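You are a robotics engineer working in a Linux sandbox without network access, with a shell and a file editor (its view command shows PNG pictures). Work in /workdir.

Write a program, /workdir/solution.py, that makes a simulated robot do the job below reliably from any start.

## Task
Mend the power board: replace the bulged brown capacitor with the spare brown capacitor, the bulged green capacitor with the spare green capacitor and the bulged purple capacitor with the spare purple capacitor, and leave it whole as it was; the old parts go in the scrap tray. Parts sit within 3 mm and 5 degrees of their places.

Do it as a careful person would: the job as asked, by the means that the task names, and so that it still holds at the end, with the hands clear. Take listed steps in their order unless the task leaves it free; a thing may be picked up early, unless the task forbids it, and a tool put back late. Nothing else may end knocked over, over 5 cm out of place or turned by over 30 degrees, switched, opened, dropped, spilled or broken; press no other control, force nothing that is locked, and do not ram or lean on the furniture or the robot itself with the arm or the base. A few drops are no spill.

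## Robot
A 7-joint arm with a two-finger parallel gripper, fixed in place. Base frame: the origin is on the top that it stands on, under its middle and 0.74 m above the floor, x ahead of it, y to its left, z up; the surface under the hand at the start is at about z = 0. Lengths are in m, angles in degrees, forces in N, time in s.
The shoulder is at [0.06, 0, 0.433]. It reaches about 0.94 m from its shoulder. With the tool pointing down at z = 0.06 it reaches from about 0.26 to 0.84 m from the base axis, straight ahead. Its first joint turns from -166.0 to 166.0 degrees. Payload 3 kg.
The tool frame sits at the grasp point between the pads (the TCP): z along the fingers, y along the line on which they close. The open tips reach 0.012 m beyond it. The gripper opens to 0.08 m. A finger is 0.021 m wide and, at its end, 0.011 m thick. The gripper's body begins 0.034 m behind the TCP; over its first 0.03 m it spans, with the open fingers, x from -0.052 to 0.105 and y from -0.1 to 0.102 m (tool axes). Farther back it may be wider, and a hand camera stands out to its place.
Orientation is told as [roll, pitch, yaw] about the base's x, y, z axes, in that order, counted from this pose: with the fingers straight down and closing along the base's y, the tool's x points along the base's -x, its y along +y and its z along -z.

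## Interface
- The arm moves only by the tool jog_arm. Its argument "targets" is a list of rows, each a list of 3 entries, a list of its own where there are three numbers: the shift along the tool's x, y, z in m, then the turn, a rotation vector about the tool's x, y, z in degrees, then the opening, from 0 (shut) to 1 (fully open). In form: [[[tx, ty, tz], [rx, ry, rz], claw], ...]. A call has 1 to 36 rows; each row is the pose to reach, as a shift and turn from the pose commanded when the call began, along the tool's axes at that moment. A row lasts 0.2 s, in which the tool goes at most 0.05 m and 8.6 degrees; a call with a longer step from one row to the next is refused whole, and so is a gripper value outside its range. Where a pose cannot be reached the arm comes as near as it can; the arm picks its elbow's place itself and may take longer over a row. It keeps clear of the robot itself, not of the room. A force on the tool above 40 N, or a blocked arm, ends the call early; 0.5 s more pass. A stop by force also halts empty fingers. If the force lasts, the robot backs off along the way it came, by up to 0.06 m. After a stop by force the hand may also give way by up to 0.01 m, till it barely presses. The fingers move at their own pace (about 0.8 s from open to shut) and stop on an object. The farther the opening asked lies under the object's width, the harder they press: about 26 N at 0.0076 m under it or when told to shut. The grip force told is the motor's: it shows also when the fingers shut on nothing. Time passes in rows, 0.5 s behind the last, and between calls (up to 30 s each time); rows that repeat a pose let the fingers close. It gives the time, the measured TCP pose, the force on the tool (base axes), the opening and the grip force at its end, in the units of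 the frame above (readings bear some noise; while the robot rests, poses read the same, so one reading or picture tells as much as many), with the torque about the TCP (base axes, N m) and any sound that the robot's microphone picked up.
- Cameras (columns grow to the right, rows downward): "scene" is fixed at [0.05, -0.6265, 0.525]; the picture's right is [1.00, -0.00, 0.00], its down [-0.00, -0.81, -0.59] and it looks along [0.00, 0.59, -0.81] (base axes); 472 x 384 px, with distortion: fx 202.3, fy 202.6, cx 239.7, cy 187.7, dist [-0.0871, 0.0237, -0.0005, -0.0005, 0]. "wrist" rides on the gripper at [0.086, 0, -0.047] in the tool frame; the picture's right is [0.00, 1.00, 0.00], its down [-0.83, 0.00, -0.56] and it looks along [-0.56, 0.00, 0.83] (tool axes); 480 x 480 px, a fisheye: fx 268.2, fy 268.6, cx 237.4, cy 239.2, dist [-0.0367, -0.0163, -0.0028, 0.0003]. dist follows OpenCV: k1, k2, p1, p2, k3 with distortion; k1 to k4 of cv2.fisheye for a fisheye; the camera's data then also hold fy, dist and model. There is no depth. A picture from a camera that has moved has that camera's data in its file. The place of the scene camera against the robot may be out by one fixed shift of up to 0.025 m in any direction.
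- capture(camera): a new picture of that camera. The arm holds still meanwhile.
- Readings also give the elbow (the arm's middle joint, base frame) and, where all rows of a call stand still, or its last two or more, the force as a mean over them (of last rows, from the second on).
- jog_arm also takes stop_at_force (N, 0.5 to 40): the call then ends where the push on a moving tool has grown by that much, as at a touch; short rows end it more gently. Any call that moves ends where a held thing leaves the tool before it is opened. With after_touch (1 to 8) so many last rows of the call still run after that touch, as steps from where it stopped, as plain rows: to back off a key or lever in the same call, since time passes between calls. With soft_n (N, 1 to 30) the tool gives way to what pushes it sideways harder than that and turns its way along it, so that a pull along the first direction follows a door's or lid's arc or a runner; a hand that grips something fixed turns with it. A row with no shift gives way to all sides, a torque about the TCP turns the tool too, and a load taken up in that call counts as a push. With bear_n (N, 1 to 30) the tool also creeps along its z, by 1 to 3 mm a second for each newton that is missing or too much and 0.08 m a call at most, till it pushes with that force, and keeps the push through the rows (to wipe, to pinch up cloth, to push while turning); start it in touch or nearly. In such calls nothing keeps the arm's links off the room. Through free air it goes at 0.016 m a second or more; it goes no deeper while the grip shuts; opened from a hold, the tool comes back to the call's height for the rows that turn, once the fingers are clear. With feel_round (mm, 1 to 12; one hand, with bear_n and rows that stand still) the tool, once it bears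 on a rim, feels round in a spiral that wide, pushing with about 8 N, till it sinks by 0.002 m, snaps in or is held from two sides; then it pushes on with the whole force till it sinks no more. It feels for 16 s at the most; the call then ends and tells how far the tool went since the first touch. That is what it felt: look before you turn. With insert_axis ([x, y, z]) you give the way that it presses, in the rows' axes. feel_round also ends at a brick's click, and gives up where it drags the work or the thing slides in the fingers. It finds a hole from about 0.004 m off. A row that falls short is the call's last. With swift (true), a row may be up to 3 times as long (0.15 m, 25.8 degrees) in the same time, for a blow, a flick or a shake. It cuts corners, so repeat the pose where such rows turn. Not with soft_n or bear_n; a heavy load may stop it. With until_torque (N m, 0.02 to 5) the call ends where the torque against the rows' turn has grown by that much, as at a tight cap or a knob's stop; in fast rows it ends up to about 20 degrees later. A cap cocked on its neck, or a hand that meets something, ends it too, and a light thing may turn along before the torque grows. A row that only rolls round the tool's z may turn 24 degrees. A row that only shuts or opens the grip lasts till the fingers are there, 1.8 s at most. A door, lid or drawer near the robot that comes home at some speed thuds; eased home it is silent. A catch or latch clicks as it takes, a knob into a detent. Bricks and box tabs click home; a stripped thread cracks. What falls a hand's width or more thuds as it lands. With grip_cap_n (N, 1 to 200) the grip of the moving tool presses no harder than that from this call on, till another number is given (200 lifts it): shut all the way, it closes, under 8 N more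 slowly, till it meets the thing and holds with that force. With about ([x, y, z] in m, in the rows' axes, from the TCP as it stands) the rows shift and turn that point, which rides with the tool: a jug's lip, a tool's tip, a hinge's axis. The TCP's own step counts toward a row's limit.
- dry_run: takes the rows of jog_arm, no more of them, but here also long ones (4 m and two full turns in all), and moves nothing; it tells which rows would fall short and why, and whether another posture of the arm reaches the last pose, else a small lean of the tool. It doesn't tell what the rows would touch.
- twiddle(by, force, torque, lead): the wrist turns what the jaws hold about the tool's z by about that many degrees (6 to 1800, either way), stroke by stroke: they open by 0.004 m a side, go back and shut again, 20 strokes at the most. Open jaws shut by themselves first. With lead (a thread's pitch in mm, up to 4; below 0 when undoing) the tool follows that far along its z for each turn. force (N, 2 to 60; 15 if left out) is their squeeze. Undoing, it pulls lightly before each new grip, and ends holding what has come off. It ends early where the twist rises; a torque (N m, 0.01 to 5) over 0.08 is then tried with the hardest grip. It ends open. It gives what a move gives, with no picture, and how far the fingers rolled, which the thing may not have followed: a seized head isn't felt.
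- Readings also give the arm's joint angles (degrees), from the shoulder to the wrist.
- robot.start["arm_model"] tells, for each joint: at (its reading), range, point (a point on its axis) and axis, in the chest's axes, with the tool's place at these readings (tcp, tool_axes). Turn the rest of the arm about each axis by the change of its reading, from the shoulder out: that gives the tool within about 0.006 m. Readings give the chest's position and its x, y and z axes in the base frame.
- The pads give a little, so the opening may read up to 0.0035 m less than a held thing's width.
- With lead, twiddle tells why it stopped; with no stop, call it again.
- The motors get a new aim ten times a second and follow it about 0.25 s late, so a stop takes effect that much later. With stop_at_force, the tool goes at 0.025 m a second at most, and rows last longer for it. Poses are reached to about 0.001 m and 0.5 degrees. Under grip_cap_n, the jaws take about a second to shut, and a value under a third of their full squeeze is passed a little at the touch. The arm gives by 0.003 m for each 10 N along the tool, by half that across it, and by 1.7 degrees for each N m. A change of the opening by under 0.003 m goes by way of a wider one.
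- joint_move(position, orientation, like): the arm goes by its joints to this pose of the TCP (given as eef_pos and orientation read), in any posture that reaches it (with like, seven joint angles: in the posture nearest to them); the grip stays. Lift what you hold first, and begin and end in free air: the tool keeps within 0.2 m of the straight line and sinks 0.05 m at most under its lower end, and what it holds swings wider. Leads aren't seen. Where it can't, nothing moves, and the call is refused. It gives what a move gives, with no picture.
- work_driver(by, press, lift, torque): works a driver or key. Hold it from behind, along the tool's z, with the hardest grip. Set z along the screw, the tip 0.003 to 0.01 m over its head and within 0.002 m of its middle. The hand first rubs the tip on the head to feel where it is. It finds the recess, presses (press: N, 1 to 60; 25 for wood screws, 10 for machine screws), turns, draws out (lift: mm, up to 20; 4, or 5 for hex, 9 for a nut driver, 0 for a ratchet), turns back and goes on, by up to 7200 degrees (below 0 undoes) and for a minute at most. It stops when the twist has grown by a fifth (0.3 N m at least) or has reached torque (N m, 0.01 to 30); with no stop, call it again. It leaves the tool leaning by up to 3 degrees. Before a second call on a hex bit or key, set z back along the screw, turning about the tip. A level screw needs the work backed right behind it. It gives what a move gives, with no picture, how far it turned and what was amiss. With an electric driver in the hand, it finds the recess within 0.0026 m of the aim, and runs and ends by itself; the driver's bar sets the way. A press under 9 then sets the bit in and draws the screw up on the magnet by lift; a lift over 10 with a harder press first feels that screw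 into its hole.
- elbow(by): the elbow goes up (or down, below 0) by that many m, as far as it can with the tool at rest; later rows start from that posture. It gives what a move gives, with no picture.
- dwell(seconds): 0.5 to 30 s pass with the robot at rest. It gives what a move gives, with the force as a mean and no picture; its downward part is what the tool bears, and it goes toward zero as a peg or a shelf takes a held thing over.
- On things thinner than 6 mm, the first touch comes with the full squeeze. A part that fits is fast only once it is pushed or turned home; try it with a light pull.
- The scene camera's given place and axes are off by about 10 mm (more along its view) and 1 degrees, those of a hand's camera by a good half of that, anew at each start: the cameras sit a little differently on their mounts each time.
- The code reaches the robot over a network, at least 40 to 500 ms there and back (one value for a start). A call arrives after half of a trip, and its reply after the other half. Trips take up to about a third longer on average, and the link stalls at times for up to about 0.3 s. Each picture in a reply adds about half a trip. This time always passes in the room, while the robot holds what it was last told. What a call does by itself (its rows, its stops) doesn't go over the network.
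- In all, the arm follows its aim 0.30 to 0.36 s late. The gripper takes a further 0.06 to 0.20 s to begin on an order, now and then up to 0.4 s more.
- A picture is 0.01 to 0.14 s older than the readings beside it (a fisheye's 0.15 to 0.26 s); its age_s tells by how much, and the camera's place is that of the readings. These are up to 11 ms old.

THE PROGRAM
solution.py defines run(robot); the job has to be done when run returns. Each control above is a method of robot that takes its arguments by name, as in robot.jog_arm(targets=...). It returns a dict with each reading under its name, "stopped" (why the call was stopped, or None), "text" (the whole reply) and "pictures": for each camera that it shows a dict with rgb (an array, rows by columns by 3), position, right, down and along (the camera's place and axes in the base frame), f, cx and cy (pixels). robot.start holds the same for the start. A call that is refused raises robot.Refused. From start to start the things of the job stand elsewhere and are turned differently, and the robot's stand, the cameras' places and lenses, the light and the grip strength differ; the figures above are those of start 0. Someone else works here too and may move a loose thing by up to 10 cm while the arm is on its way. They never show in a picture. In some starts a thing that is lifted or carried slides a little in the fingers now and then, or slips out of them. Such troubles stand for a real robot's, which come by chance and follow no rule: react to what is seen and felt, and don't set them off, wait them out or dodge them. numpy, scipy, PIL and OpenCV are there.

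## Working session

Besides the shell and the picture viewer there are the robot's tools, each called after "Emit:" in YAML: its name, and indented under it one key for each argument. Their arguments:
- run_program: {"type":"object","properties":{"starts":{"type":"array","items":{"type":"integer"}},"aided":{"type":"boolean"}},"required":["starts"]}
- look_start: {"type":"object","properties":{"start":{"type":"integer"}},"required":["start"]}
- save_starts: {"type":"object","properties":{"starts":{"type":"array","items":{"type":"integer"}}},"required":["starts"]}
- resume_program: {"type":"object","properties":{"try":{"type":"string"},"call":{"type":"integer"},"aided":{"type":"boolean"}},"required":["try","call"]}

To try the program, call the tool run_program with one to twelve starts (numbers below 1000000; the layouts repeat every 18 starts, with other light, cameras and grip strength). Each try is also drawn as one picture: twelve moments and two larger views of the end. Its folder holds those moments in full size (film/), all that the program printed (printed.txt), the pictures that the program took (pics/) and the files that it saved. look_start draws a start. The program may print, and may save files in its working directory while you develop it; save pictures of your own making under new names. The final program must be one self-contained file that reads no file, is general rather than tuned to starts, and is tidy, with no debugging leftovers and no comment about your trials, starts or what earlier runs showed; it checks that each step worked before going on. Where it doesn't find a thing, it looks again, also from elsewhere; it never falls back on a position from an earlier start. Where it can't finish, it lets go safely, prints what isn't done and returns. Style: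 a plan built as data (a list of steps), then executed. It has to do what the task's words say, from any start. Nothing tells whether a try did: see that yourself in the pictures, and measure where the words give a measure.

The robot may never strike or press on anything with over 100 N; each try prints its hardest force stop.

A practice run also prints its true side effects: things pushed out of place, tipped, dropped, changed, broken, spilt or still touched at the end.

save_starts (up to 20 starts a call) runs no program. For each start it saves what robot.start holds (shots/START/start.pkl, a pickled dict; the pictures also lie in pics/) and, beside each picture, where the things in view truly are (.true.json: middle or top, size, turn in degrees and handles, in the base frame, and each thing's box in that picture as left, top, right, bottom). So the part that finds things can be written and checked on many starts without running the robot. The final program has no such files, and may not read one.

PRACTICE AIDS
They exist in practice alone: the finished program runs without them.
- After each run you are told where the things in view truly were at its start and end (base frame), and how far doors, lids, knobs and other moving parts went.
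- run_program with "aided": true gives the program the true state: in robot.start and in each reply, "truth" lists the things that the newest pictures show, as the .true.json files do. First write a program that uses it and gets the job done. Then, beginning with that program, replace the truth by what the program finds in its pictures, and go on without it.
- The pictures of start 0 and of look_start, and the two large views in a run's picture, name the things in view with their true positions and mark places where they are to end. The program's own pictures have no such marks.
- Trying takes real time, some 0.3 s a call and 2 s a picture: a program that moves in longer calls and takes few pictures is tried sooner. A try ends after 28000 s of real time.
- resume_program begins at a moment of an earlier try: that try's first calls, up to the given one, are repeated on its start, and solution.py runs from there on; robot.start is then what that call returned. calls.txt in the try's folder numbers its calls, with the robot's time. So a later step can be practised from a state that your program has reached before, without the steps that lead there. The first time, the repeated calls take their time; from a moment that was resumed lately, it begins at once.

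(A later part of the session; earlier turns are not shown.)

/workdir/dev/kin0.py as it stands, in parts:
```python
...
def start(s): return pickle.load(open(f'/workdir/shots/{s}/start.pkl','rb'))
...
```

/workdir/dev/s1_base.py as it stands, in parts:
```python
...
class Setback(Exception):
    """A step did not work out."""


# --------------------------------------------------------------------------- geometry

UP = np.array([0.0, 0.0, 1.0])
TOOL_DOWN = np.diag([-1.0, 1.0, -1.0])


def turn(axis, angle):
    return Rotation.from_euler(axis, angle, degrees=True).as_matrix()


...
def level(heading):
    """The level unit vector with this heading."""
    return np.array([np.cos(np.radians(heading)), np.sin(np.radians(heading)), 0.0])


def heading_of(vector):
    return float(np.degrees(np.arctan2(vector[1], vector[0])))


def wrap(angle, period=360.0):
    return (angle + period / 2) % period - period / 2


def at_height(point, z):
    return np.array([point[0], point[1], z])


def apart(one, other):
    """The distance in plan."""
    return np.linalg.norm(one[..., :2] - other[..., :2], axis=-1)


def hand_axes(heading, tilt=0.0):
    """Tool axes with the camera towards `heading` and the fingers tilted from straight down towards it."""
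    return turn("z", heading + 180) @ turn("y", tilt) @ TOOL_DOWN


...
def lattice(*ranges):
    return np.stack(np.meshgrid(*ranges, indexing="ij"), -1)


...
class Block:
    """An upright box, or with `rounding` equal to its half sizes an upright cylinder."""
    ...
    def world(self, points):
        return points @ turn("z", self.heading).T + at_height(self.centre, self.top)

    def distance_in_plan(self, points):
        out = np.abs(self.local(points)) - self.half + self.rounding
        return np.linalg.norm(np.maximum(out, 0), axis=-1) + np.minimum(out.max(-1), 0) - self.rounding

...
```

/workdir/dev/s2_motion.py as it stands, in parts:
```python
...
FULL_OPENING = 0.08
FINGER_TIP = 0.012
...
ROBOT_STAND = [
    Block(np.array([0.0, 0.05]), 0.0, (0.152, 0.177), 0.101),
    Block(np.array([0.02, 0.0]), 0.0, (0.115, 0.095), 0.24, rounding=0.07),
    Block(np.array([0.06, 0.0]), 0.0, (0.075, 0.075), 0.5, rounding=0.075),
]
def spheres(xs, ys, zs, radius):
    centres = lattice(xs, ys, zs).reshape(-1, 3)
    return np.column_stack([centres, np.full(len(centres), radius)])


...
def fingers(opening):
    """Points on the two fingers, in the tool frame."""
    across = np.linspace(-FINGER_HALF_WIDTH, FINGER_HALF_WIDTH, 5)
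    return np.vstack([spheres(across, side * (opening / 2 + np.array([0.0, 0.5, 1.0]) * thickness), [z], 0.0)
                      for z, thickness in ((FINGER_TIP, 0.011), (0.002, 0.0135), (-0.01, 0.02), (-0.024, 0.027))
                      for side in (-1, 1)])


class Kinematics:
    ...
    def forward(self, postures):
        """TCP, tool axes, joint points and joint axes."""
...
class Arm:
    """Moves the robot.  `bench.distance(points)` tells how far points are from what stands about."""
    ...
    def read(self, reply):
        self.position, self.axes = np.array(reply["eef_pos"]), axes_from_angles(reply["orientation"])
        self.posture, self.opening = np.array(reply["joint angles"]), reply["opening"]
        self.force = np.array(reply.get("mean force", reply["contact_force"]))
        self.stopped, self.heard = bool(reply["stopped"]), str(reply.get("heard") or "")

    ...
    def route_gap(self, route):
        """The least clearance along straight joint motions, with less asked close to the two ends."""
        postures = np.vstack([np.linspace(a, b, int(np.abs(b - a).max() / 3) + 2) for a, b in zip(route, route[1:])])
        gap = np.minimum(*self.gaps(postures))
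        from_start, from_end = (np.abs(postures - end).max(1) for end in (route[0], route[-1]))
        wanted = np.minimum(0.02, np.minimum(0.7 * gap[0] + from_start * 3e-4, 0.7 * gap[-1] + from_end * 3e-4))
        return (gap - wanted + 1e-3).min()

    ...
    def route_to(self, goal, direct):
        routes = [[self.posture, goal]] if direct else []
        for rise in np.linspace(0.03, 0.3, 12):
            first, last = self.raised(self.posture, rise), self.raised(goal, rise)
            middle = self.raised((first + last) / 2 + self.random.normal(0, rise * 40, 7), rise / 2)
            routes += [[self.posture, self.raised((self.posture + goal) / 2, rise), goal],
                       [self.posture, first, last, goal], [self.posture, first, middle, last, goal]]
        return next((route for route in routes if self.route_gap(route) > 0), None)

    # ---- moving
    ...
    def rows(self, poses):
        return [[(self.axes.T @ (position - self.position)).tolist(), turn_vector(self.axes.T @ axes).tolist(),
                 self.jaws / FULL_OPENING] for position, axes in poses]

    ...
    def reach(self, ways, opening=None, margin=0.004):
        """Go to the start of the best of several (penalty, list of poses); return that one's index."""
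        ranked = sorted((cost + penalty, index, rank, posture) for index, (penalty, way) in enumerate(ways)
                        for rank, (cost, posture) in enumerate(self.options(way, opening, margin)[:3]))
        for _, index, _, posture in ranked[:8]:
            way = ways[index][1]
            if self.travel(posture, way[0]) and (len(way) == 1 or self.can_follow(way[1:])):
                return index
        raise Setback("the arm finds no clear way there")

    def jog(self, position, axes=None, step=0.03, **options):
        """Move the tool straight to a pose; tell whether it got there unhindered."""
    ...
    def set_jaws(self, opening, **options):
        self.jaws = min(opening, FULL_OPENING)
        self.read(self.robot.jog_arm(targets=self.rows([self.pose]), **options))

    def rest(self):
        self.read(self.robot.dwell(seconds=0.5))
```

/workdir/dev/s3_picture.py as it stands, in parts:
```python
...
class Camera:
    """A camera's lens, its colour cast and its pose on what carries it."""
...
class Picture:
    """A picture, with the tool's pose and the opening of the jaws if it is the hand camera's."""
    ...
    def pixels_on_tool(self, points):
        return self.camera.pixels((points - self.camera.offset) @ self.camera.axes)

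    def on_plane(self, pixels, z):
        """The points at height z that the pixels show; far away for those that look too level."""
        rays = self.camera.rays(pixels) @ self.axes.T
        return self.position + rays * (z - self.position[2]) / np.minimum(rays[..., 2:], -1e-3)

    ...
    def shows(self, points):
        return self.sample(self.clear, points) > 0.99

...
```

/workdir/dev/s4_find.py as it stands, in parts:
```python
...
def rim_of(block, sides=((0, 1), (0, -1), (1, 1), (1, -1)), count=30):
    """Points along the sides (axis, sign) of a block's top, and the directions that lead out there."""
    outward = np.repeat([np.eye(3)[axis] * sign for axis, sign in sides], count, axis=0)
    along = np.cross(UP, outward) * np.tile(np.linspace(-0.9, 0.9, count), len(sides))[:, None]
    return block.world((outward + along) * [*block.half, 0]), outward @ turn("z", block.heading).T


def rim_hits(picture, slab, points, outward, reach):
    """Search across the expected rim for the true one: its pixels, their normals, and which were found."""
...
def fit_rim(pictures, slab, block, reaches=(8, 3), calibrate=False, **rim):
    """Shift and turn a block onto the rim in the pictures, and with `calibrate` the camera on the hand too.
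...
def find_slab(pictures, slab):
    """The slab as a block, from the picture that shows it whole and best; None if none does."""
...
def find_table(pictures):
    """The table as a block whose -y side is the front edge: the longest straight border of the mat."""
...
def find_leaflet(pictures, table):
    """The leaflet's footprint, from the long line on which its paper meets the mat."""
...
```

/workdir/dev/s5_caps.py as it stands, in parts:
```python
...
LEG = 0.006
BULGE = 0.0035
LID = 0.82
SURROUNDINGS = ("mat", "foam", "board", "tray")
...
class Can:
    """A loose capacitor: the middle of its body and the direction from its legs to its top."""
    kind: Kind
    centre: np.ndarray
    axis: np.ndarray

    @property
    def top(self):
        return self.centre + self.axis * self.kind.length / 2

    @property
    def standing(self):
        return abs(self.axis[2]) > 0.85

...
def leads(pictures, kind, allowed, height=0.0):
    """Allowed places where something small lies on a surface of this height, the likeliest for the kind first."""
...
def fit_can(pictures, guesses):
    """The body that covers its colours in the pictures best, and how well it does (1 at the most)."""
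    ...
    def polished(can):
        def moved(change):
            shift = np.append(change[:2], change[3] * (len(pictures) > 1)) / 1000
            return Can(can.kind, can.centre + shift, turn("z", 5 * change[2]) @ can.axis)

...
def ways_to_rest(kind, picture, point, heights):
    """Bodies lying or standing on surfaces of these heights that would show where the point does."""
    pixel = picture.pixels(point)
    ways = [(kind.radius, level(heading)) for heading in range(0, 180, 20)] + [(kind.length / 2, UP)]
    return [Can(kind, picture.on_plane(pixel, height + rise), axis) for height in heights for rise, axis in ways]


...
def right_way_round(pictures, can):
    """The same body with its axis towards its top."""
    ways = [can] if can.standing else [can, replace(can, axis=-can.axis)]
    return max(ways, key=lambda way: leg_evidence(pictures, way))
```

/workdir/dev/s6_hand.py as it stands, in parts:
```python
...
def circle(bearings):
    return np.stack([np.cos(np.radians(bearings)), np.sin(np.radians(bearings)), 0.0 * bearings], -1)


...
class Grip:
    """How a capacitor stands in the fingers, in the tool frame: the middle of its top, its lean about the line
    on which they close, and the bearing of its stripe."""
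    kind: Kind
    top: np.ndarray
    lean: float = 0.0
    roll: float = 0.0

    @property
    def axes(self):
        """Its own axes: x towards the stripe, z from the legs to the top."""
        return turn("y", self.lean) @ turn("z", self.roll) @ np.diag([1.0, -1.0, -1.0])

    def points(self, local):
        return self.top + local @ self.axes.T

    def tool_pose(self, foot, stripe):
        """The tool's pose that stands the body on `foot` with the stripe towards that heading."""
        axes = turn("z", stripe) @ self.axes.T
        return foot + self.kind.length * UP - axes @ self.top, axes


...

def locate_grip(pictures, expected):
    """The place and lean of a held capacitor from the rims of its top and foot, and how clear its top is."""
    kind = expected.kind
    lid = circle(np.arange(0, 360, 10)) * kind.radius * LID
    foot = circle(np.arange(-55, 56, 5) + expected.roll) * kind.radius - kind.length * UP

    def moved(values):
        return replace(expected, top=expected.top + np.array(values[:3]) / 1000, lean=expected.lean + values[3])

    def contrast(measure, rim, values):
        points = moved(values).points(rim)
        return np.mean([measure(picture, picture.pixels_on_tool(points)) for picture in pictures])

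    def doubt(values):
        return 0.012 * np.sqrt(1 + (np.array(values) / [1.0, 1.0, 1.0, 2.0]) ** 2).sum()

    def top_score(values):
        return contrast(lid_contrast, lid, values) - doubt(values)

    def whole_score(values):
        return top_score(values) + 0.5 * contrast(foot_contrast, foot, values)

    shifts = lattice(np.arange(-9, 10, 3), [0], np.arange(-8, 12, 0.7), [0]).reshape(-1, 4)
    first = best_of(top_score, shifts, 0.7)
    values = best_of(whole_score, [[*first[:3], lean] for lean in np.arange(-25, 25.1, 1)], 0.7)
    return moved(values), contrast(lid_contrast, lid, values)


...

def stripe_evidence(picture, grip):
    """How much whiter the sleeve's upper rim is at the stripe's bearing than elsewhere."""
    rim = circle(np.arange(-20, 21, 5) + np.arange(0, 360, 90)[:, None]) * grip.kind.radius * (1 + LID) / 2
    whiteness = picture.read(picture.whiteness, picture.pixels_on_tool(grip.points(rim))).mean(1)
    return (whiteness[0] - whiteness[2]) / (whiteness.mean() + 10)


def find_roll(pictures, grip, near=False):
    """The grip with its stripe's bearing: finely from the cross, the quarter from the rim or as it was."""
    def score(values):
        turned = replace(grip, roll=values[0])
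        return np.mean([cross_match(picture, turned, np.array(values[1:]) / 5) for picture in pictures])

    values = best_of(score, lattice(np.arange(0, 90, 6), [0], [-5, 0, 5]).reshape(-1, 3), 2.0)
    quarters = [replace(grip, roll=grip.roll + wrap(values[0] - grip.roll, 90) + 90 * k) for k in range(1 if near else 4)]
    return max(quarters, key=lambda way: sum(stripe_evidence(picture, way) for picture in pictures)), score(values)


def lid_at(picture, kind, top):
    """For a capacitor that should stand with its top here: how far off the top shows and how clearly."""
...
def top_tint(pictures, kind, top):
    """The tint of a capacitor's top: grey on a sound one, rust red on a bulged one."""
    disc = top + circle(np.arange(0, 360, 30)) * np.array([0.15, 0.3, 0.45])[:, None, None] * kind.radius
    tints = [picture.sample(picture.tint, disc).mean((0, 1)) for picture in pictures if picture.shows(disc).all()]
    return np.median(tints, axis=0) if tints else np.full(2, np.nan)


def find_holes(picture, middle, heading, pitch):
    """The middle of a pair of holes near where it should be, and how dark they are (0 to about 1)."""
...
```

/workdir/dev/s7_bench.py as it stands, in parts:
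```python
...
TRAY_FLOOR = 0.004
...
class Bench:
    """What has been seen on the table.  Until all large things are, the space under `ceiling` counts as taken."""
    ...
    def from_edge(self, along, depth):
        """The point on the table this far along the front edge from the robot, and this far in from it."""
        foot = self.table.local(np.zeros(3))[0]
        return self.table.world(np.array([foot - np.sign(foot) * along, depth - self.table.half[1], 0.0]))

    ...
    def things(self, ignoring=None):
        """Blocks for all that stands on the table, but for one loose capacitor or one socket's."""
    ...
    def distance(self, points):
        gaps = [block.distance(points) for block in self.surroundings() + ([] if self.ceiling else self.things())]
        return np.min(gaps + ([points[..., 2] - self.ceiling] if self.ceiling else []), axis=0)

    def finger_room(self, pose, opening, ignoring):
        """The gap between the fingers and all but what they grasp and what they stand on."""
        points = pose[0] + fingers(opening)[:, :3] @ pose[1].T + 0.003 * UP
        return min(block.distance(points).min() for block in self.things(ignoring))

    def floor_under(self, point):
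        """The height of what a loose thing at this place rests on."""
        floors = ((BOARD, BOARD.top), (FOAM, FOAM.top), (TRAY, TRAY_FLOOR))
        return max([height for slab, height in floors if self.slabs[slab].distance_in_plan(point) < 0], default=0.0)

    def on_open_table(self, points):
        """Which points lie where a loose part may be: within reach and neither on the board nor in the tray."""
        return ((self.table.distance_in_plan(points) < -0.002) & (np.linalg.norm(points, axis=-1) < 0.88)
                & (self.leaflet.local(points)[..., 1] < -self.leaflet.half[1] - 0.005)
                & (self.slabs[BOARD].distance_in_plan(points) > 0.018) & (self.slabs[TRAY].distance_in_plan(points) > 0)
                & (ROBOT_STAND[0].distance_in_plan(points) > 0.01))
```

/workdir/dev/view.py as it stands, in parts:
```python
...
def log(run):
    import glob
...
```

```bash
cd /workdir/dev; python - <<'E'
s=open('s5_caps.py').read()
s=s.replace("LID = 0.82","LID = 0.8")
s=s.replace('''    """A loose capacitor: the middle of its body and the direction from its legs to its top."""
    kind: Kind
    centre: np.ndarray
    axis: np.ndarray
''','''    """A loose capacitor: its body's middle, the direction from legs to top and, if known, its stripe's heading."""
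    kind: Kind
    centre: np.ndarray
    axis: np.ndarray
    stripe: float = None
''')
s=s.replace('return Can(can.kind, can.centre + shift, turn("z", 5 * change[2]) @ can.axis)','return replace(can, centre=can.centre + shift, axis=turn("z", 5 * change[2]) @ can.axis)')
open('s5_caps.py','w').write(s)
s=open('s6_hand.py').read()
a=s.index('def stripe_evidence'); b=s.index('def find_roll')
s=s[:a]+'''def stripe_evidence(picture, grip):
    """How well the light patches on the sleeve and on its upper rim agree with the stripe's bearing."""
    def whiteness(bearing, radius, depths):
        local = circle(grip.roll - bearing + np.arange(-15, 16, 5)) * radius - np.array(depths)[:, None, None] * UP
        return np.median(picture.read(picture.whiteness, picture.pixels_on_tool(grip.points(local))))

    kind, roll = grip.kind, wrap(grip.roll)
    lid = whiteness(0, kind.radius * 0.5, [0.0]) + 10
    if abs(roll) < 50:
        depths = np.linspace(0.003, kind.length - 0.006, 8)
        plain = min(whiteness(roll + side, kind.radius, depths) for side in (-55, 55) if abs(roll + side) < 70)
        return (whiteness(roll, kind.radius, depths) - plain) / lid * 2
    rim = kind.radius * (1 + LID) / 2
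    contrast = (whiteness(roll, rim, [0.0]) - whiteness(-roll, rim, [0.0])) / lid
    return max(contrast, 0.15) if abs(roll) > 135 else contrast


'''+s[b:]
open('s6_hand.py','w').write(s)

s=open('s2_motion.py').read()
s=s.replace('''        return next((route for route in routes if self.route_gap(route) > 0), None)
''','''        if len(self.load):
            routes.sort(key=self.overhang)
        return next((route for route in routes if self.route_gap(route) > 0), None)

    def overhang(self, route):
        """How far a route takes the load out over the floor."""
        postures = np.vstack([np.linspace(a, b, 12) for a, b in zip(route, route[1:])])
        return max(self.bench.table.distance_in_plan(self.kinematics.forward(postures)[0]).max(), 0.0)
''')
s=s.replace('''    def rest(self):''','''    def bear_down(self, force, **options):
        """Push along the tool with this force."""
        self.read(self.robot.jog_arm(targets=self.rows([self.pose] * 3), bear_n=force, **options))

    def rest(self):''')
open('s2_motion.py','w').write(s)
E
cat > s8_eyes.py <<'E'
# --------------------------------------------------------------------------- looking

ALL_ROUND = np.arange(0, 360, 45)
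WELL_SEEN = 0.3
OLD, SPARE = "bulged", "spare"


class Eyes:
    """Takes the pictures and keeps the bench up to date with them."""

    def __init__(self, robot, arm, bench):
        self.robot, self.arm, self.bench = robot, arm, bench
        self.camera = Camera(robot.start["pictures"]["wrist"], arm.pose)
        self.overview = []

    def picture(self):
        self.arm.rest()
        rgb = self.robot.capture(camera="wrist")["pictures"]["wrist"]["rgb"]
        return Picture(rgb, self.camera, self.arm.pose, self.arm.opening)

    def look(self, target, distance, tilt, headings=ALL_ROUND):
        """A list with a picture of the target from one of the headings; empty if the arm gets to none."""
        sight = self.camera.offset + self.camera.axes[:, 2] * distance
        ways = [(0.0, [(target - axes @ sight, axes)]) for axes in (hand_axes(heading, tilt) for heading in headings)]
        try:
            self.arm.reach(ways)
        except NoWay:
            return []
        return [self.picture()]

    def survey(self, shift=0.0):
        """Three pictures from high above the working part of the table."""
        targets = [self.bench.from_edge(along + shift, 0.2 - shift / 2) for along in (0.48, 0.3, 0.68)]
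        self.overview = [picture for target in targets
                         for picture in self.look(target, 0.45, 28, heading_of(target) + np.arange(90, 271, 45))]
        return self.overview

    # ---- the large things

    def find_large_things(self, pictures):
        bench = self.bench
        bench.table = find_table(pictures) or bench.table
        bench.table = fit_rim(pictures, MAT, bench.table, sides=((1, -1),), count=120)[0]
        bench.leaflet = find_leaflet(pictures, bench.table) or bench.leaflet
        for slab in (BOARD, FOAM, TRAY):
            block = find_slab(pictures, slab)
            if block:
                bench.slabs[slab] = block
        return bench.leaflet is not None and len(bench.slabs) == 3

    def board_views(self, wishes=((0.25, 34, 180), (0.2, 15, 270), (0.19, 20, 90), (0.2, 0, 0), (0.17, 10, 200))):
        board = self.bench.slabs[BOARD]
        return [picture for distance, tilt, heading in wishes
                for picture in self.look(board.world(np.zeros(3)), distance, tilt,
                                         board.heading + heading + np.array([0, -20, 20]))]

    def orient_board(self, pictures):
        """Tell the board's two ends apart by where its capacitors stand."""
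        def standing(board):
            return sum(top_tint(pictures, kind, board.world(np.array([*socket, kind.length])))[1] > -0.42
                       for kind in KINDS for socket in kind.sockets)

        board = self.bench.slabs[BOARD]
        self.bench.slabs[BOARD] = max(board, replace(board, heading=board.heading + 180), key=standing)

    def track(self, slab, picture):
        """Follow a slab that should be about where it was; tell whether it is."""
        block, agree = fit_rim([picture], slab, self.bench.slabs[slab])
        there = (agree.reshape(2, 2).max(1) >= 10).all()
        if there:
            self.bench.slabs[slab] = block
        return there

    def find_again(self, slab):
        """Look for a slab that is no longer where it was."""
        last = self.bench.slabs[slab]
        for shift in (None, 0.0, 0.08):
            pictures = self.look(last.world(np.zeros(3)), 0.32, 28) if shift is None else self.survey(shift)
            block = find_slab(pictures, slab)
            if block:
                self.bench.slabs[slab] = replace(block, heading=last.heading + wrap(block.heading - last.heading, 180))
                if slab is BOARD:
                    self.orient_board(pictures)
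                return
        raise Setback(f"the {slab.shade} is not to be seen")

    # ---- loose capacitors

    def could_be(self, name, can, in_tray):
        """Whether a body is none of the known ones of its colour."""
        bench, kind = self.bench, can.kind
        known = [other.centre for key, other in bench.loose.items() if key != name and other.kind == kind]
        known += [bench.socket(kind, index) for index in (0, 1) if (kind, index) not in bench.emptied]
        return ((in_tray or bench.slabs[TRAY].distance_in_plan(can.centre) > 0)
                and all(apart(can.centre, place) > 1.6 * kind.radius for place in known))

    def inspect(self, name, point, in_tray=False):
        """Look closely, from above and from aside, for a capacitor near a point; None if it isn't there."""
        bench, kind = self.bench, name[1]
        floor = bench.floor_under(point)
        pictures = self.look(at_height(point, floor), 0.18, 34) or self.look(at_height(point, floor), 0.22, 15)
        nearby = leads(pictures, kind, lambda points: bench.within_reach(points) & (apart(points, point) < 0.13), floor)
        nearby = [lead for lead in nearby if self.could_be(name, Can(kind, lead, UP), in_tray)][:4]
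        if not nearby:
            return None
        pictures += self.look(nearby[0], 0.15, 5, heading_of(self.arm.axes[:, 0]) + np.array([90, -90, 45, -45, 0]))
        for lead in nearby:
            showing = [picture for picture in pictures if picture.shows(lead)] or pictures[:1]
            heights = {bench.floor_under(lead + level(heading) * 0.015) for heading in ALL_ROUND}
            can, quality = fit_can(showing, ways_to_rest(kind, pictures[0], lead, heights))
            if quality > WELL_SEEN and self.could_be(name, can, in_tray):
                return right_way_round(showing, can)
        return None

    def places_to_search(self, kind, near):
        """Where to look for a loose capacitor: first where it was, then wherever fresh overviews show something."""
        bench = self.bench
        yield from [near] if near is not None else leads(self.overview, kind, bench.on_open_table)[:2]
        for shift in (0.0, 0.08):
            yield from leads(self.survey(shift), kind, bench.on_open_table)[:3]
            yield from (bench.slabs[slab].world(np.zeros(3)) for slab in (BOARD, TRAY))

    def find_loose(self, name, near=None):
        self.bench.loose.pop(name, None)
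        for count, point in enumerate(self.places_to_search(name[1], near)):
            can = self.inspect(name, point, in_tray=name[0] == OLD or count > 3)
            if can:
                self.bench.loose[name] = can
                return can
        raise Lost(f"the {name[0]} {name[1].colour} capacitor is not to be seen")

    def confirm(self, name):
        """Check from where the hand is that a loose capacitor still lies where it did; None if not."""
        can = self.bench.loose[name]
        seen, quality = fit_can([self.picture()], [can])
        if quality < WELL_SEEN or apart(seen.centre, can.centre) > 0.008 or seen.axis @ can.axis < 0.94:
            return None
        self.bench.loose[name] = seen
        return seen


E
cat > s9_job.py <<'E'
# --------------------------------------------------------------------------- the work

GRIP_DEPTH = 0.003
PICK_HEIGHT = FINGER_TIP + 0.0025
LEVEL_FINGER_HEIGHT = 0.0113
EDGE_MARGIN = 0.008
HOVER = 0.045
FOAM_HOLES = (0.0, -0.04, 0.04)


def lifted(pose, rise):
    return pose[0] + rise * UP, pose[1]


def down_to(pose, rise=HOVER):
    """The way straight down to a pose."""
    return [lifted(pose, rise), pose]


class Job:
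    """The steps of the plan.  Each does what is still missing, so it may be repeated after a setback."""

    def __init__(self, robot):
        self.robot, self.bench = robot, Bench()
        self.arm = Arm(robot, self.bench)
        self.eyes = Eyes(robot, self.arm, self.bench)
        self.socket = {}     # for each kind, the socket to be mended
        self.held = None     # the name (role, kind) of what is in the fingers
        self.grip = None     # how it stands there, if it is held by its top
        self.across = None   # how it lies there (tool frame), if it is held by its side
        self.missing = {}    # where capacitors that have to be found again were last
        self.scrapped, self.seated = set(), set()

    # ---- getting to know the table

    def look_over_table(self):
        arm, bench = self.arm, self.bench
        arm.jaws = FULL_OPENING
        arm.jog(at_height(arm.position, max(arm.position[2], bench.ceiling + 0.08)))
        if bench.table is None:
            scene = self.robot.capture(camera="scene")["pictures"]["scene"]
            bench.table = find_table([Picture(scene["rgb"], Camera(scene))]) or find_table([self.eyes.picture()])
            if bench.table is None:
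                raise Setback("the table's edge is not to be seen")
            arm.jog(at_height(bench.from_edge(0.52, 0.18), arm.position[2]))
        pictures = []
        for shift in (0.0, 0.08, -0.08):
            pictures += self.eyes.survey(shift)
            if pictures and self.eyes.find_large_things(pictures):
                bench.ceiling = None
                return
        raise Setback("the board, the trays and the leaflet are not all to be seen")

    def calibrate_camera(self):
        """Find how the camera sits on the hand from the board's rim, seen from several sides."""
        bench, camera = self.bench, self.eyes.camera
        mount, pictures = (camera.offset, camera.axes), self.eyes.board_views()
        if len(pictures) < 3:
            raise Setback("the board cannot be seen from enough sides")
        board, agree = fit_rim(pictures, BOARD, bench.slabs[BOARD], (16, 8, 3, 3), calibrate=True)
        if agree.sum(1).min() < 45:
            camera.offset, camera.axes = mount
            self.eyes.find_again(BOARD)
            raise Setback("the views of the board do not agree")
        self.eyes.find_large_things(self.eyes.overview)
        bench.slabs[BOARD] = board
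        self.eyes.orient_board(pictures)
        for kind in KINDS:
            rust = [top_tint(pictures, kind, bench.socket(kind, index) + kind.length * UP)[0] for index in (0, 1)]
            if not abs(rust[0] - rust[1]) > 0.12:
                raise Setback(f"it is not clear which {kind.colour} capacitor is bulged")
            self.socket[kind] = int(np.argmax(rust))

    def find_spare(self, kind):
        self.locate((SPARE, kind))

    def locate(self, name):
        return self.bench.loose.get(name) or self.eyes.find_loose(name, self.missing.get(name))

    def mislay(self, name, point, what):
        self.bench.loose.pop(name, None)
        self.missing[name] = point
        return Setback(f"the {name[0]} {name[1].colour} capacitor {what}")

    def require_in_place(self, slab, picture):
        if not self.eyes.track(slab, picture):
            self.arm.jog(self.arm.position + 0.03 * UP)
            self.eyes.find_again(slab)
            raise Setback(f"the {slab.shade} has moved")

    # ---- holding

    def fingers_full(self, kind):
        return self.arm.jaws == 0 and abs(self.arm.opening - 2 * kind.radius + 0.001) < 0.003

    def close_on(self, name):
        self.arm.set_jaws(0.0)
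        if not self.fingers_full(name[1]):
            self.arm.rest()
        if not self.fingers_full(name[1]):
            self.arm.set_jaws(max(self.arm.opening, 2 * name[1].radius) + 0.005)
            return False
        self.held = name
        self.bench.loose.pop(name, None)
        self.arm.load = spheres([0.0], [0.0], [0.006], name[1].radius)
        return True

    def hold_upright(self, grip):
        self.grip, kind = grip, grip.kind
        depths = np.linspace(kind.radius, kind.length + LEG - kind.radius, 3)[:, None]
        self.arm.load = np.column_stack([grip.points(-depths * UP), np.full(3, kind.radius)])

    def forget_load(self):
        self.held = self.grip = self.across = None
        self.arm.load = np.zeros((0, 4))

    def let_go(self, clearance):
        self.arm.set_jaws(2 * self.held[1].radius + 2 * clearance)
        self.forget_load()

    def require_held(self):
        if self.held and not self.fingers_full(self.held[1]):
            name = self.held
            self.forget_load()
            raise self.mislay(name, self.arm.position, "has slipped out of the fingers")

    def lower(self, pose, force=4.0, step=0.005):
        """Move gently to a pose; tell whether nothing was in the way."""
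        return self.arm.jog(*pose, step=step, stop_at_force=force)

    def lift(self, rise=HOVER, step=0.015):
        self.arm.jog(self.arm.position + rise * UP, step=step)
        self.require_held()

    def recover(self):
        """After a setback: take note of a lost load, and get the hand up out of what stands about."""
        self.arm.rest()
        try:
            self.require_held()
        except Setback as setback:
            print(setback)
        if self.arm.position[2] < 0.1:
            self.arm.jog(at_height(self.arm.position, min(self.arm.position[2] + HOVER, 0.1)), step=0.01)

    # ---- picking up

    def side_grasps(self, can):
        """Tool poses, with penalties, that take a lying capacitor from above."""
        height = max(self.bench.floor_under(can.centre) + PICK_HEIGHT, can.centre[2] + 0.005)
        for heading in heading_of(can.axis) + np.array([0, 180]):
            for lean in (0, -7, 7, -14, 14):
                for along in (0.0, -0.004, 0.004, -0.008, 0.008):
                    position = at_height(can.centre + can.axis * along, height + 0.0002 * abs(lean))
                    yield abs(lean) / 4 + abs(along) * 150, (position, hand_axes(heading) @ turn("x", lean))

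    def top_grasps(self, can):
        """Tool poses, with penalties, that take a standing capacitor so that it can go into its socket."""
        for roll in range(0, 360, 15 if can.stripe is not None else 30):
            grip = Grip(can.kind, np.array([0.0, 0.0, -GRIP_DEPTH]), roll=roll)
            penalty = 0.0 if can.stripe is None else self.socket_cost(grip)
            if np.isfinite(penalty):
                yield penalty, grip.tool_pose(can.top - can.kind.length * UP, can.stripe or 0.0)

    def hover_over(self, grasps, kind, ignoring):
        """Open the jaws above the best of the grasps that leave the fingers room; return that one."""
        grasps = list(grasps)
        for clearance in (0.004, 0.0025, 0.0015):
            opening = 2 * (kind.radius + clearance)
            rooms = [self.bench.finger_room(pose, opening, ignoring) for _, pose in grasps]
            roomy = sorted(((penalty + max(0.006 - room, 0) * 500, pose) for (penalty, pose), room in zip(grasps, rooms)
                            if room > clearance / 3), key=lambda grasp: grasp[0])
            for first in range(0, len(roomy), 12):
                self.arm.set_jaws(opening)
                ways = [(penalty, down_to(pose)) for penalty, pose in roomy[first:first + 12]]
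                try:
                    return ways[self.arm.reach(ways)][1][-1]
                except NoWay:
                    continue
        raise Setback(f"there is no room to grasp the {kind.colour} capacitor")

    def pick_up(self, name):
        arm, can = self.arm, self.locate(name)
        position, axes = self.hover_over(self.top_grasps(can) if can.standing else self.side_grasps(can), can.kind, name)
        seen = self.eyes.confirm(name)
        if seen is None:
            raise self.mislay(name, can.centre, "is no longer where it was")
        twist = turn("z", wrap(heading_of(seen.axis) - heading_of(can.axis)))
        pose = seen.centre + twist @ (position - can.centre), twist @ axes
        arm.jog(*lifted(pose, HOVER - 0.015))
        self.lower(pose)
        if arm.position[2] > pose[0][2] + 0.003 or not self.close_on(name):
            raise self.mislay(name, can.centre, "could not be grasped")
        inside = (seen.centre - arm.position) @ arm.axes * [1, 0, 1]
        if seen.standing:
            self.hold_upright(Grip(can.kind, inside - can.kind.length / 2 * UP))
        else:
            self.across = Can(can.kind, inside, seen.axis @ arm.axes)
        self.lift(step=0.008)

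    # ---- the old capacitor

    def take_out_old(self, kind):
        arm, bench, name, socket = self.arm, self.bench, (OLD, kind), (kind, self.socket[kind])
        if self.held == name or kind in self.scrapped:
            return
        if socket in bench.emptied:
            if bench.slabs[TRAY].distance_in_plan(self.locate(name).centre) < -0.008:
                self.scrapped.add(kind)
            else:
                self.pick_up(name)
            return
        top = bench.socket(*socket) + (kind.length - GRIP_DEPTH - 0.002) * UP
        grasps = [(0.0, (top, hand_axes(bench.slabs[BOARD].heading + heading))) for heading in range(0, 360, 15)]
        axes = self.hover_over(grasps, kind, socket)[1]
        self.require_in_place(BOARD, self.eyes.picture())
        pose = at_height(bench.socket(*socket), top[2]), axes
        arm.jog(*lifted(pose, 0.03))
        if not self.lower(pose):
            raise Setback(f"the fingers do not get down beside the bulged {kind.colour} capacitor")
        if self.close_on(name):
            self.hold_upright(Grip(kind, (top[2] - BOARD.top - kind.length) * UP))
        arm.jog(*lifted(pose, 0.015), step=0.003)
        arm.jog(*lifted(pose, HOVER + 0.005), step=0.015)
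        if self.holes_at(BOARD, kind.sockets[socket[1]], kind, self.eyes.picture()) is not None:
            bench.emptied.add(socket)
        self.require_held()
        if socket not in bench.emptied or not self.held:
            raise self.mislay(name, top, "has not come out")

    def holes_at(self, slab, place, kind, picture):
        """The middle of the open pair of holes at a place of a slab; None if they don't show."""
        self.eyes.track(slab, picture)
        block = self.bench.slabs[slab]
        middle, darkness = find_holes(picture, block.world(np.array([*place, 0.0])), block.heading, kind.pitch)
        return middle if darkness > 0.35 else None

    def scrap_old(self, kind):
        if kind in self.scrapped:
            return
        arm, bench, name = self.arm, self.bench, (OLD, kind)

        def spot():
            tray = bench.slabs[TRAY]
            places = tray.world(lattice(np.linspace(-0.035, 0.035, 5), [-0.012, 0.0, 0.012], [0.0]).reshape(-1, 3))
            room = np.min([-tray.distance_in_plan(places) - 0.012]
                          + [can.block().distance_in_plan(places) for can in bench.loose.values()], axis=0)
            return at_height(places[room.argmax()], TRAY_FLOOR + 0.001 + below)

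        below = kind.length + LEG - GRIP_DEPTH - 0.002 if self.grip else PICK_HEIGHT
        arm.reach([(0.0, down_to((spot(), hand_axes(heading)), 0.06)) for heading in ALL_ROUND])
        self.require_held()
        self.require_in_place(TRAY, self.eyes.picture())
        pose = spot(), arm.axes
        arm.jog(*lifted(pose, 0.035))
        self.require_held()
        self.lower(lifted(pose, -0.002), force=3.0)
        self.let_go(0.006)
        self.lift(0.07)
        self.missing[name] = pose[0]
        if bench.slabs[TRAY].distance_in_plan(self.locate(name).centre) > -0.005:
            raise Setback(f"the bulged {kind.colour} capacitor is not in the scrap tray")
        self.scrapped.add(kind)

    # ---- the spare capacitor

    def take_spare(self, kind):
        if self.held is None and kind not in self.seated:
            self.pick_up((SPARE, kind))

    def level_grasp(self, top, heading):
        """The level tool pose that takes a capacitor, lying at the table's edge, by its top."""
        return at_height(top + level(heading) * GRIP_DEPTH, LEVEL_FINGER_HEIGHT + 0.001), hand_axes(heading, 90)

    def edge_places(self, kind):
        """Free places, with penalties, for the top of a capacitor at the front edge where the level hand reaches."""
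        bench, places = self.bench, []
        for along in np.arange(0.2, 0.66, 0.03):
            top = bench.from_edge(along, EDGE_MARGIN)
            needed = Block(top + level(bench.inward) * 0.02, bench.inward, (0.025, kind.radius + 0.025), 0.005)
            room = min(block.distance(rim_of(needed)[0]).min() for block in bench.things())
            options = room > 0.004 and self.arm.options(down_to(self.level_grasp(top, bench.inward)), 0.03, 0.002)
            if options:
                places.append((options[0][0] + max(0.04 - room, 0) * 60, top))
        return sorted(places, key=lambda place: place[0])[:4]

    def lay_at_edge(self):
        """Lay the capacitor that is held by its side at the front edge, with its top outward."""
        arm, bench, name, across = self.arm, self.bench, self.held, self.across
        kind, outward = across.kind, -level(bench.inward)
        axes = hand_axes(bench.inward + 180 * (across.axis[0] > 0))

        def pose(top):
            centre = at_height(top - outward * kind.length / 2, kind.radius)
            return centre - axes @ across.centre, axes

        places = self.edge_places(kind)
        top = places[arm.reach([(penalty, down_to(pose(top))) for penalty, top in places])][1]
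        self.require_held()
        picture = self.eyes.picture()
        points = top - outward * EDGE_MARGIN * -1 + np.linspace(-0.08, 0.08, 30)[:, None] * level(bench.table.heading)
        pixels, _, found = rim_hits(picture, MAT, points, np.tile(outward, (30, 1)), 12)
        if found.sum() > 8:
            top = top + outward * np.median((picture.on_plane(pixels[found], 0.0) - points[found]) @ outward)
        ground = top - outward * lattice(np.linspace(0.002, 0.045, 8), [0])[..., :1] + level(bench.table.heading) * 0
        arm.jog(*lifted(pose(top), 0.02))
        self.require_held()
        self.lower(lifted(pose(top), -0.0005), force=3.0, step=0.004)
        self.let_go(0.004)
        self.lift()
        bench.loose[name] = Can(kind, at_height(top - outward * kind.length / 2, kind.radius), outward)
        if self.eyes.confirm(name) is None:
            raise self.mislay(name, top, "has not stayed at the edge")

    def take_by_top(self, name):
        """Grasp the capacitor at the edge with the hand level, so that it points along the fingers."""
        arm, bench, kind = self.arm, self.bench, name[1]

        def pose(can):
            return self.level_grasp(can.top, bench.inward + np.clip(wrap(heading_of(-can.axis) - bench.inward), -5, 5))

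        can = bench.loose[name]
        arm.set_jaws(2 * kind.radius + 0.012)
        arm.reach([(0.0, down_to(pose(can), 0.035))], margin=0.002)
        if self.eyes.confirm(name) is None:
            raise self.mislay(name, can.centre, "is no longer at the edge")
        goal = pose(bench.loose[name])
        arm.jog(*lifted(goal, 0.02))
        touched = not self.lower(lifted(goal, -0.005), force=3.0, step=0.003) and arm.stopped
        arm.rest()
        table = arm.position[2] - LEVEL_FINGER_HEIGHT if touched else 0.0
        if table > 0.004:
            raise self.mislay(name, can.centre, "is in the way of the fingers")
        arm.jog(goal[0] + table * UP, goal[1])
        if not self.close_on(name):
            raise self.mislay(name, can.centre, "could not be grasped by its top")
        top = (at_height(bench_top := goal[0] - goal[1][:, 2] * GRIP_DEPTH, table + kind.radius) - arm.position) @ arm.axes
        self.hold_upright(Grip(kind, top * [1, 0, 1]))
        self.lift(0.04)

    def stand_spare_up(self, kind):
        """Get the spare into the fingers by its top, and see how it sits there."""
        if kind in self.seated or self.measured:
            return
        if self.across:
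            self.lay_at_edge()
            self.take_by_top((SPARE, kind))
        self.measure_grip([self.eyes.picture()], near=False)

    @property
    def measured(self):
        return self.grip is not None and self.grip.measured

    def measure_grip(self, pictures, near=True):
        self.require_held()
        grip, contrast = locate_grip(pictures, self.grip)
        grip, match = find_roll(pictures, grip, near)
        if contrast < 0.3 or match < 0.3:
            self.put_down()
            raise Setback(f"the sound top of the spare {grip.kind.colour} capacitor does not show in the fingers")
        self.hold_upright(replace(grip, measured=True))

    def socket_cost(self, grip):
        """How awkward it is to seat a capacitor with this grip; infinite if it can't be done."""
        bench, socket = self.bench, (grip.kind, self.socket[grip.kind])
        pose, opening = grip.tool_pose(bench.socket(*socket), bench.slabs[BOARD].heading + 180), 2 * grip.kind.radius + 0.004
        room = bench.finger_room(pose, opening, socket)
        options = room > 0.001 and abs(grip.lean) < 20 and self.arm.options(down_to(pose), opening)
        return options[0][0] + max(0.005 - room, 0) * 500 if options else np.inf

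    def turn_spare_for_socket(self, kind):
        """If the hand has no room at the socket with this grip, stand the spare in the foam and grasp it anew."""
        if kind in self.seated or np.isfinite(self.socket_cost(self.grip)):
            return
        self.stand_in_foam()
        self.pick_up((SPARE, kind))
        self.measure_grip([self.eyes.picture()], near=False)

    def stand_in_foam(self):
        bench, name, kind = self.bench, self.held, self.held[1]
        pictures = self.eyes.look(bench.slabs[FOAM].world(np.zeros(3)), 0.2, 15)
        if not pictures:
            raise Setback("the foam cannot be seen")
        self.require_in_place(FOAM, pictures[0])
        foam = bench.slabs[FOAM]
        darkness = [find_holes(pictures[0], foam.world(np.array([x, 0, 0])), foam.heading, kind.pitch)[1] for x in FOAM_HOLES]
        places = [(x, 0.0) for x, dark in zip(FOAM_HOLES, darkness) if dark > 0.75 * max(darkness)]
        foot, stripe = self.plug(FOAM, places, (0, 180))
        self.let_go(0.004)
        self.lift()
        bench.loose[name] = Can(kind, foot + kind.length / 2 * UP, UP, stripe)

    def plug(self, slab, places, stripes):
        """Push the legs into one of a slab's pairs of holes; return where, and the stripe's heading."""
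        arm, bench, kind = self.arm, self.bench, self.grip.kind
        block = bench.slabs[slab]
        choices = [(place, stripe) for place in places for stripe in stripes]
        poses = [self.grip.tool_pose(block.world(np.array([*place, 0.0])), block.heading + stripe) for place, stripe in choices]
        crowding = [max(0.006 - bench.finger_room(pose, arm.opening + 0.008, None), 0) * 500 for pose in poses]
        place, stripe = choices[arm.reach([(penalty, down_to(pose)) for penalty, pose in zip(crowding, poses)])]
        self.require_held()
        pictures = [self.eyes.picture()]
        self.require_in_place(slab, pictures[0])
        self.measure_grip(pictures)
        foot = bench.slabs[slab].world(np.array([*place, 0.0]))
        for twist in (0, 0, 5, -5, 10, -10):
            self.lower(self.grip.tool_pose(foot + 0.022 * UP, bench.slabs[slab].heading + stripe), force=6.0)
            pictures = pictures[-1:] * (len(pictures) == 1) + [self.eyes.picture()]
            self.measure_grip(pictures)
            foot = self.holes_at(slab, place, kind, pictures[-1])
            if foot is None:
                raise Setback(f"the holes for the {kind.colour} capacitor do not show")
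            heading = bench.slabs[slab].heading + stripe
            if self.push_in(self.grip.tool_pose(foot, heading + twist), snaps=slab is BOARD):
                return foot, heading
            pictures *= 2
            self.lift(0.012, step=0.004)
        raise Jammed(f"the legs of the spare {kind.colour} capacitor do not go in")

    def push_in(self, pose, snaps):
        """Bring the tool down to the pose, feeling for the holes if the legs miss them; tell whether they went in."""
        arm = self.arm

        def home():
            return "snap" in arm.heard if snaps else arm.position[2] < pose[0][2] + 0.002

        self.lower(lifted(pose, LEG + 0.003))
        self.lower(lifted(pose, -0.002), step=0.003)
        if not home():
            arm.bear_down(10, feel_round=3)
        return home()

    def seat_spare(self, kind):
        if kind in self.seated:
            return
        bench, name, socket = self.bench, self.held, (kind, self.socket[kind])
        self.plug(BOARD, [kind.sockets[socket[1]]], (180,))
        self.let_go(0.0025)
        self.lift(step=0.008)
        if not self.sits_well(kind, self.eyes.picture()):
            raise self.mislay(name, bench.socket(*socket), "does not sit in its socket")
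        bench.emptied.discard(socket)
        self.seated.add(kind)

    def sits_well(self, kind, picture):
        self.eyes.track(BOARD, picture)
        top = self.bench.socket(kind, self.socket[kind]) + kind.length * UP
        offset, contrast = lid_at(picture, kind, top)
        return offset < 0.0025 and contrast > 0.3 and top_tint([picture], kind, top)[0] < 0.12

    # ---- ending

    def put_down(self):
        """Lay what is in the fingers on the table by the front edge."""
        if self.held is None:
            return
        if self.across:
            return self.lay_at_edge()
        arm, name, grip = self.arm, self.held, self.grip
        ways = [(penalty, down_to(self.level_grasp(top, self.bench.inward))) for penalty, top in self.edge_places(grip.kind)]
        pose = ways[arm.reach(ways, margin=0.002)][1][-1]
        self.lower(lifted(pose, -0.002), force=3.0)
        self.require_held()
        self.let_go(0.005)
        self.lift()
        self.missing[name] = pose[0] + pose[1][:, 2] * 0.015

    def check_board(self):
        pictures = self.eyes.look(self.bench.slabs[BOARD].world(np.zeros(3)), 0.22, 25)
        if not pictures:
            raise Setback("the board cannot be seen")
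        self.require_in_place(BOARD, pictures[0])
        for kind in KINDS:
            if not self.sits_well(kind, pictures[0]):
                raise Setback(f"the new {kind.colour} capacitor does not look seated")

    def withdraw(self):
        self.arm.jog(at_height(self.arm.position, max(self.arm.position[2], 0.15)))


# --------------------------------------------------------------------------- the plan

TRIES = 7


def stages_for(kind):
    return [
        (f"put the bulged {kind.colour} capacitor in the scrap tray", [Job.take_out_old, Job.scrap_old], (kind,)),
        (f"seat the spare {kind.colour} capacitor",
         [Job.take_spare, Job.stand_spare_up, Job.turn_spare_for_socket, Job.seat_spare], (kind,)),
    ]


PLAN = [  # what a stage is for, its steps and their arguments; after a setback a stage begins again
    ("find the board, the trays and the leaflet", [Job.look_over_table], ()),
    ("measure the board and find the bulged capacitors", [Job.calibrate_camera], ()),
    *((f"find the spare {kind.colour} capacitor", [Job.find_spare], (kind,)) for kind in KINDS),
    *(stage for kind in KINDS for stage in stages_for(kind)),
    ("check the mended board", [Job.check_board], ()),
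]


def carry_out(job, steps, arguments):
    """Do a stage's steps, again after each setback; tell whether they came off."""
    for _ in range(TRIES):
        try:
            for step in steps:
                step(job, *arguments)
            return True
        except Lost as setback:
            print(setback)
            return False
        except (Setback, job.robot.Refused) as setback:
            print(setback)
            job.recover()
    return False


def run(robot):
    job = Job(robot)
    for index, (purpose, steps, arguments) in enumerate(PLAN):
        if not carry_out(job, steps, arguments):
            carry_out(job, [Job.put_down], ())
            print("Not done:", "; ".join(stage[0] for stage in PLAN[index:]))
            break
        print("Done:", purpose)
    job.withdraw()
E
python - <<'E'
import re
s=open('/workdir/dev/s1_base.py').read()
s=s.replace('''    """A step did not work out."""
''','''    """A step did not work out."""


class NoWay(Setback):
    """The arm cannot get to a pose."""


class Lost(Setback):
    """A thing was not found anywhere."""
''')
open('/workdir/dev/s1_base.py','w').write(s)
s=open('/workdir/dev/s2_motion.py').read()
s=s.replace('raise Setback("the arm finds no clear way there")','raise NoWay("the arm finds no clear way there")')
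open('/workdir/dev/s2_motion.py','w').write(s)
s=open('/workdir/dev/s6_hand.py').read()
s=s.replace("    roll: float = 0.0\n","    roll: float = 0.0\n    measured: bool = False\n")
open('/workdir/dev/s6_hand.py','w').write(s)
s=open('/workdir/dev/s7_bench.py').read()
a=s.index('    def on_open_table')
s=s[:a]+'''    def within_reach(self, points):
        """Which points lie on the table between the robot, the leaflet and the end of the arm's reach."""
        return ((self.table.distance_in_plan(points) < -0.002) & (np.linalg.norm(points, axis=-1) < 0.88)
                & (self.leaflet.local(points)[..., 1] < -self.leaflet.half[1] - 0.005)
                & (ROBOT_STAND[0].distance_in_plan(points) > 0.01))

    def on_open_table(self, points):
        return (self.within_reach(points) & (self.slabs[BOARD].distance_in_plan(points) > 0.018)
                & (self.slabs[TRAY].distance_in_plan(points) > 0))


'''
open('/workdir/dev/s7_bench.py','w').write(s)
s=open('/workdir/dev/s9_job.py').read()
s=s.replace('''        ground = top - outward * lattice(np.linspace(0.002, 0.045, 8), [0])[..., :1] + level(bench.table.heading) * 0
''','').replace("top - outward * EDGE_MARGIN * -1 +","top + outward * EDGE_MARGIN +").replace("bench_top := ","")
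s=s.replace('''        raise Jammed(f"the legs''','''        self.lift()
        self.put_down()
        raise Setback(f"the legs''')
open('/workdir/dev/s9_job.py','w').write(s)
E
cat > dbg2.py <<'E'
import pickle as _pk, traceback as _tb, builtins as _bi
_LOG=[]; _ST={}
def _note(tag,**k): _LOG.append(('note',dict(tag=tag,**k),None))
def print(*a): _note('print',text=' '.join(map(str,a)))
class Rec:
    def __init__(s, r): s.r=r; s.start=r.start; s.Refused=r.Refused; _LOG.append(('start',{},r.start)); s.n=0
    def __getattr__(s, n):
        def f(**k):
            s.n+=1
            try: o=getattr(s.r,n)(**k)
            except s.r.Refused as e:
                _LOG.append((n,dict(k,call=s.n),'REFUSED '+str(e))); raise
            _LOG.append((n,dict(k,call=s.n),o)); return o
        return f
def _plain(x):
    if isinstance(x,Kind): return x.colour
    if isinstance(x,Slab): return x.shade
    if isinstance(x,Picture): return ('picture',getattr(x,'index',None))
    if isinstance(x,(Can,Grip,Block)): return {k:_plain(v) for k,v in x.__dict__.items()}
    if isinstance(x,(list,tuple)): return [_plain(v) for v in x[:8]]
    if isinstance(x,(int,float,str,np.ndarray,np.generic,type(None))): return x
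    return type(x).__name__
def _wrap(f,name,enter=False):
    def g(*a,**k):
        if enter: _note('enter',name=name,args=_plain(a[1:]))
        r=f(*a,**k)
        if not enter: _note('result',name=name,args=_plain(a),value=_plain(r))
        return r
    return g
for _n in 'fit_can locate_grip find_roll lid_at find_holes right_way_round find_slab'.split(): globals()[_n]=_wrap(globals()[_n],_n)
for _n in [m for m in 'pick_up lay_at_edge take_by_top stand_in_foam plug push_in put_down recover nudge'.split() if hasattr(Job,m)]: setattr(Job,_n,_wrap(getattr(Job,_n),_n,True))
for _n in 'inspect survey find_again'.split(): setattr(Eyes,_n,_wrap(getattr(Eyes,_n),_n,True))
for _s in PLAN: _s[1][:]=[_wrap(f,f.__name__,True) for f in _s[1]]
_pic=Eyes.picture
def _picture(self):
    p=_pic(self); p.index=len(_LOG)-1; _LOG[-1][1].update(offset=self.camera.offset,axes=self.camera.axes,pose=p.carrier,opening=self.arm.opening,gain=self.camera.gain); return p
Eyes.picture=_picture
_run=run
def run(robot):
    import time; t0=time.process_time()
    try: _run(Rec(robot))
    except Exception: print('CRASH',_tb.format_exc())
    finally:
        _pk.dump(_LOG,open('log.pkl','wb')); T=[k['text'] for n,k,o in _LOG if n=='note' and k['tag']=='print']
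        _bi.print(sum(t.startswith('Done') for t in T),'of',len(PLAN),'cpu',round(time.process_time()-t0),[t for t in T if not t.startswith('Done')])
E
cat > build.sh <<'E'
cd /workdir/dev
if [ "$1" = final ]; then cat s[1-9]_*.py > ../solution.py; else cat s[1-9]_*.py dbg2.py $1 > ../solution.py; fi
python -c "import ast;ast.parse(open('../solution.py').read());exec(open('../solution.py').read())"; wc -l ../solution.py
E
sh build.sh; python -m pyflakes ../solution.py 2>&1 | head
```

```text
1767 ../solution.py
python3.13: No module named pyflakes
```

```bash
cd /workdir/dev; cat > tr.py <<'E'
"""trace RUN [from] [to] : compact listing of a run's log"""
import sys,numpy as np
from view import log
np.set_printoptions(precision=1,suppress=True,linewidth=200)
def f(x):
    if isinstance(x,dict):
        if 'top' in x and 'roll' in x: return f"grip({x['top']*1000} l{x['lean']:.1f} r{x['roll']:.1f})"
        if 'axis' in x: return f"can({x['kind']} {x['centre']*1000} {'U' if abs(x['axis'][2])>.85 else round(np.degrees(np.arctan2(x['axis'][1],x['axis'][0])))})"
        if 'half' in x: return f"block({x['centre']*1000} {x['heading']:.1f})"
    if isinstance(x,np.ndarray): return str(x*1000 if x.shape==(3,) else x.shape)
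    if isinstance(x,(list,tuple)): return '('+' '.join(map(f,x))+')'
    if isinstance(x,(float,np.floating)): return f'{x:.3g}'
    return str(x)
def trace(run,a=0,b=10**9,moves=True):
    L=log(run)
    for i,(n,k,o) in enumerate(L):
        if not a<=i<=b: continue
        if n=='note':
            if k['tag']=='print': print(i,'>>>',k['text'])
            elif k['tag']=='enter': print(i,'==',k['name'],f(k['args'])[:80])
            elif k['name'] not in('right_way_round',): print(i,'   ',k['name'],f(k['value']))
        elif isinstance(o,str): print(i,n,o[:150])
        elif n=='capture': 
            if moves: print(i,'  capture')
        elif n=='dry_run':
            if o.get('would fall short'): print(i,'  dry:',o['text'][:150])
        elif n!='start' and n!='dwell' and (moves or o['stopped'] and 'as was asked' not in o['stopped'] or o.get('heard')):
            print(i,f"  c{k['call']} t{o['t']:.0f}",n[:5],{a:b for a,b in k.items() if a in('stop_at_force','bear_n','feel_round')} or '',np.array(o['eef_pos'])*1000,np.round(o['orientation']).astype(int),'F',np.array(o['contact_force']),f"op{o['opening']*1000:.1f}",o.get('heard') or '',(o['stopped'] or '')[:70])
if __name__=='__main__':
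    A=[x for x in sys.argv[1:] if x!='-q']; trace(A[0],*map(int,A[1:]),moves='-q' not in sys.argv) if len(A)>1 else trace(A[0],moves='-q' not in sys.argv)
E
wc -l s[1-9]_*.py
```

```text
  120 s1_base.py
  251 s2_motion.py
  129 s3_picture.py
  146 s4_find.py
  169 s5_caps.py
  160 s6_hand.py
   79 s7_bench.py
  141 s8_eyes.py
  527 s9_job.py
 1722 total
```

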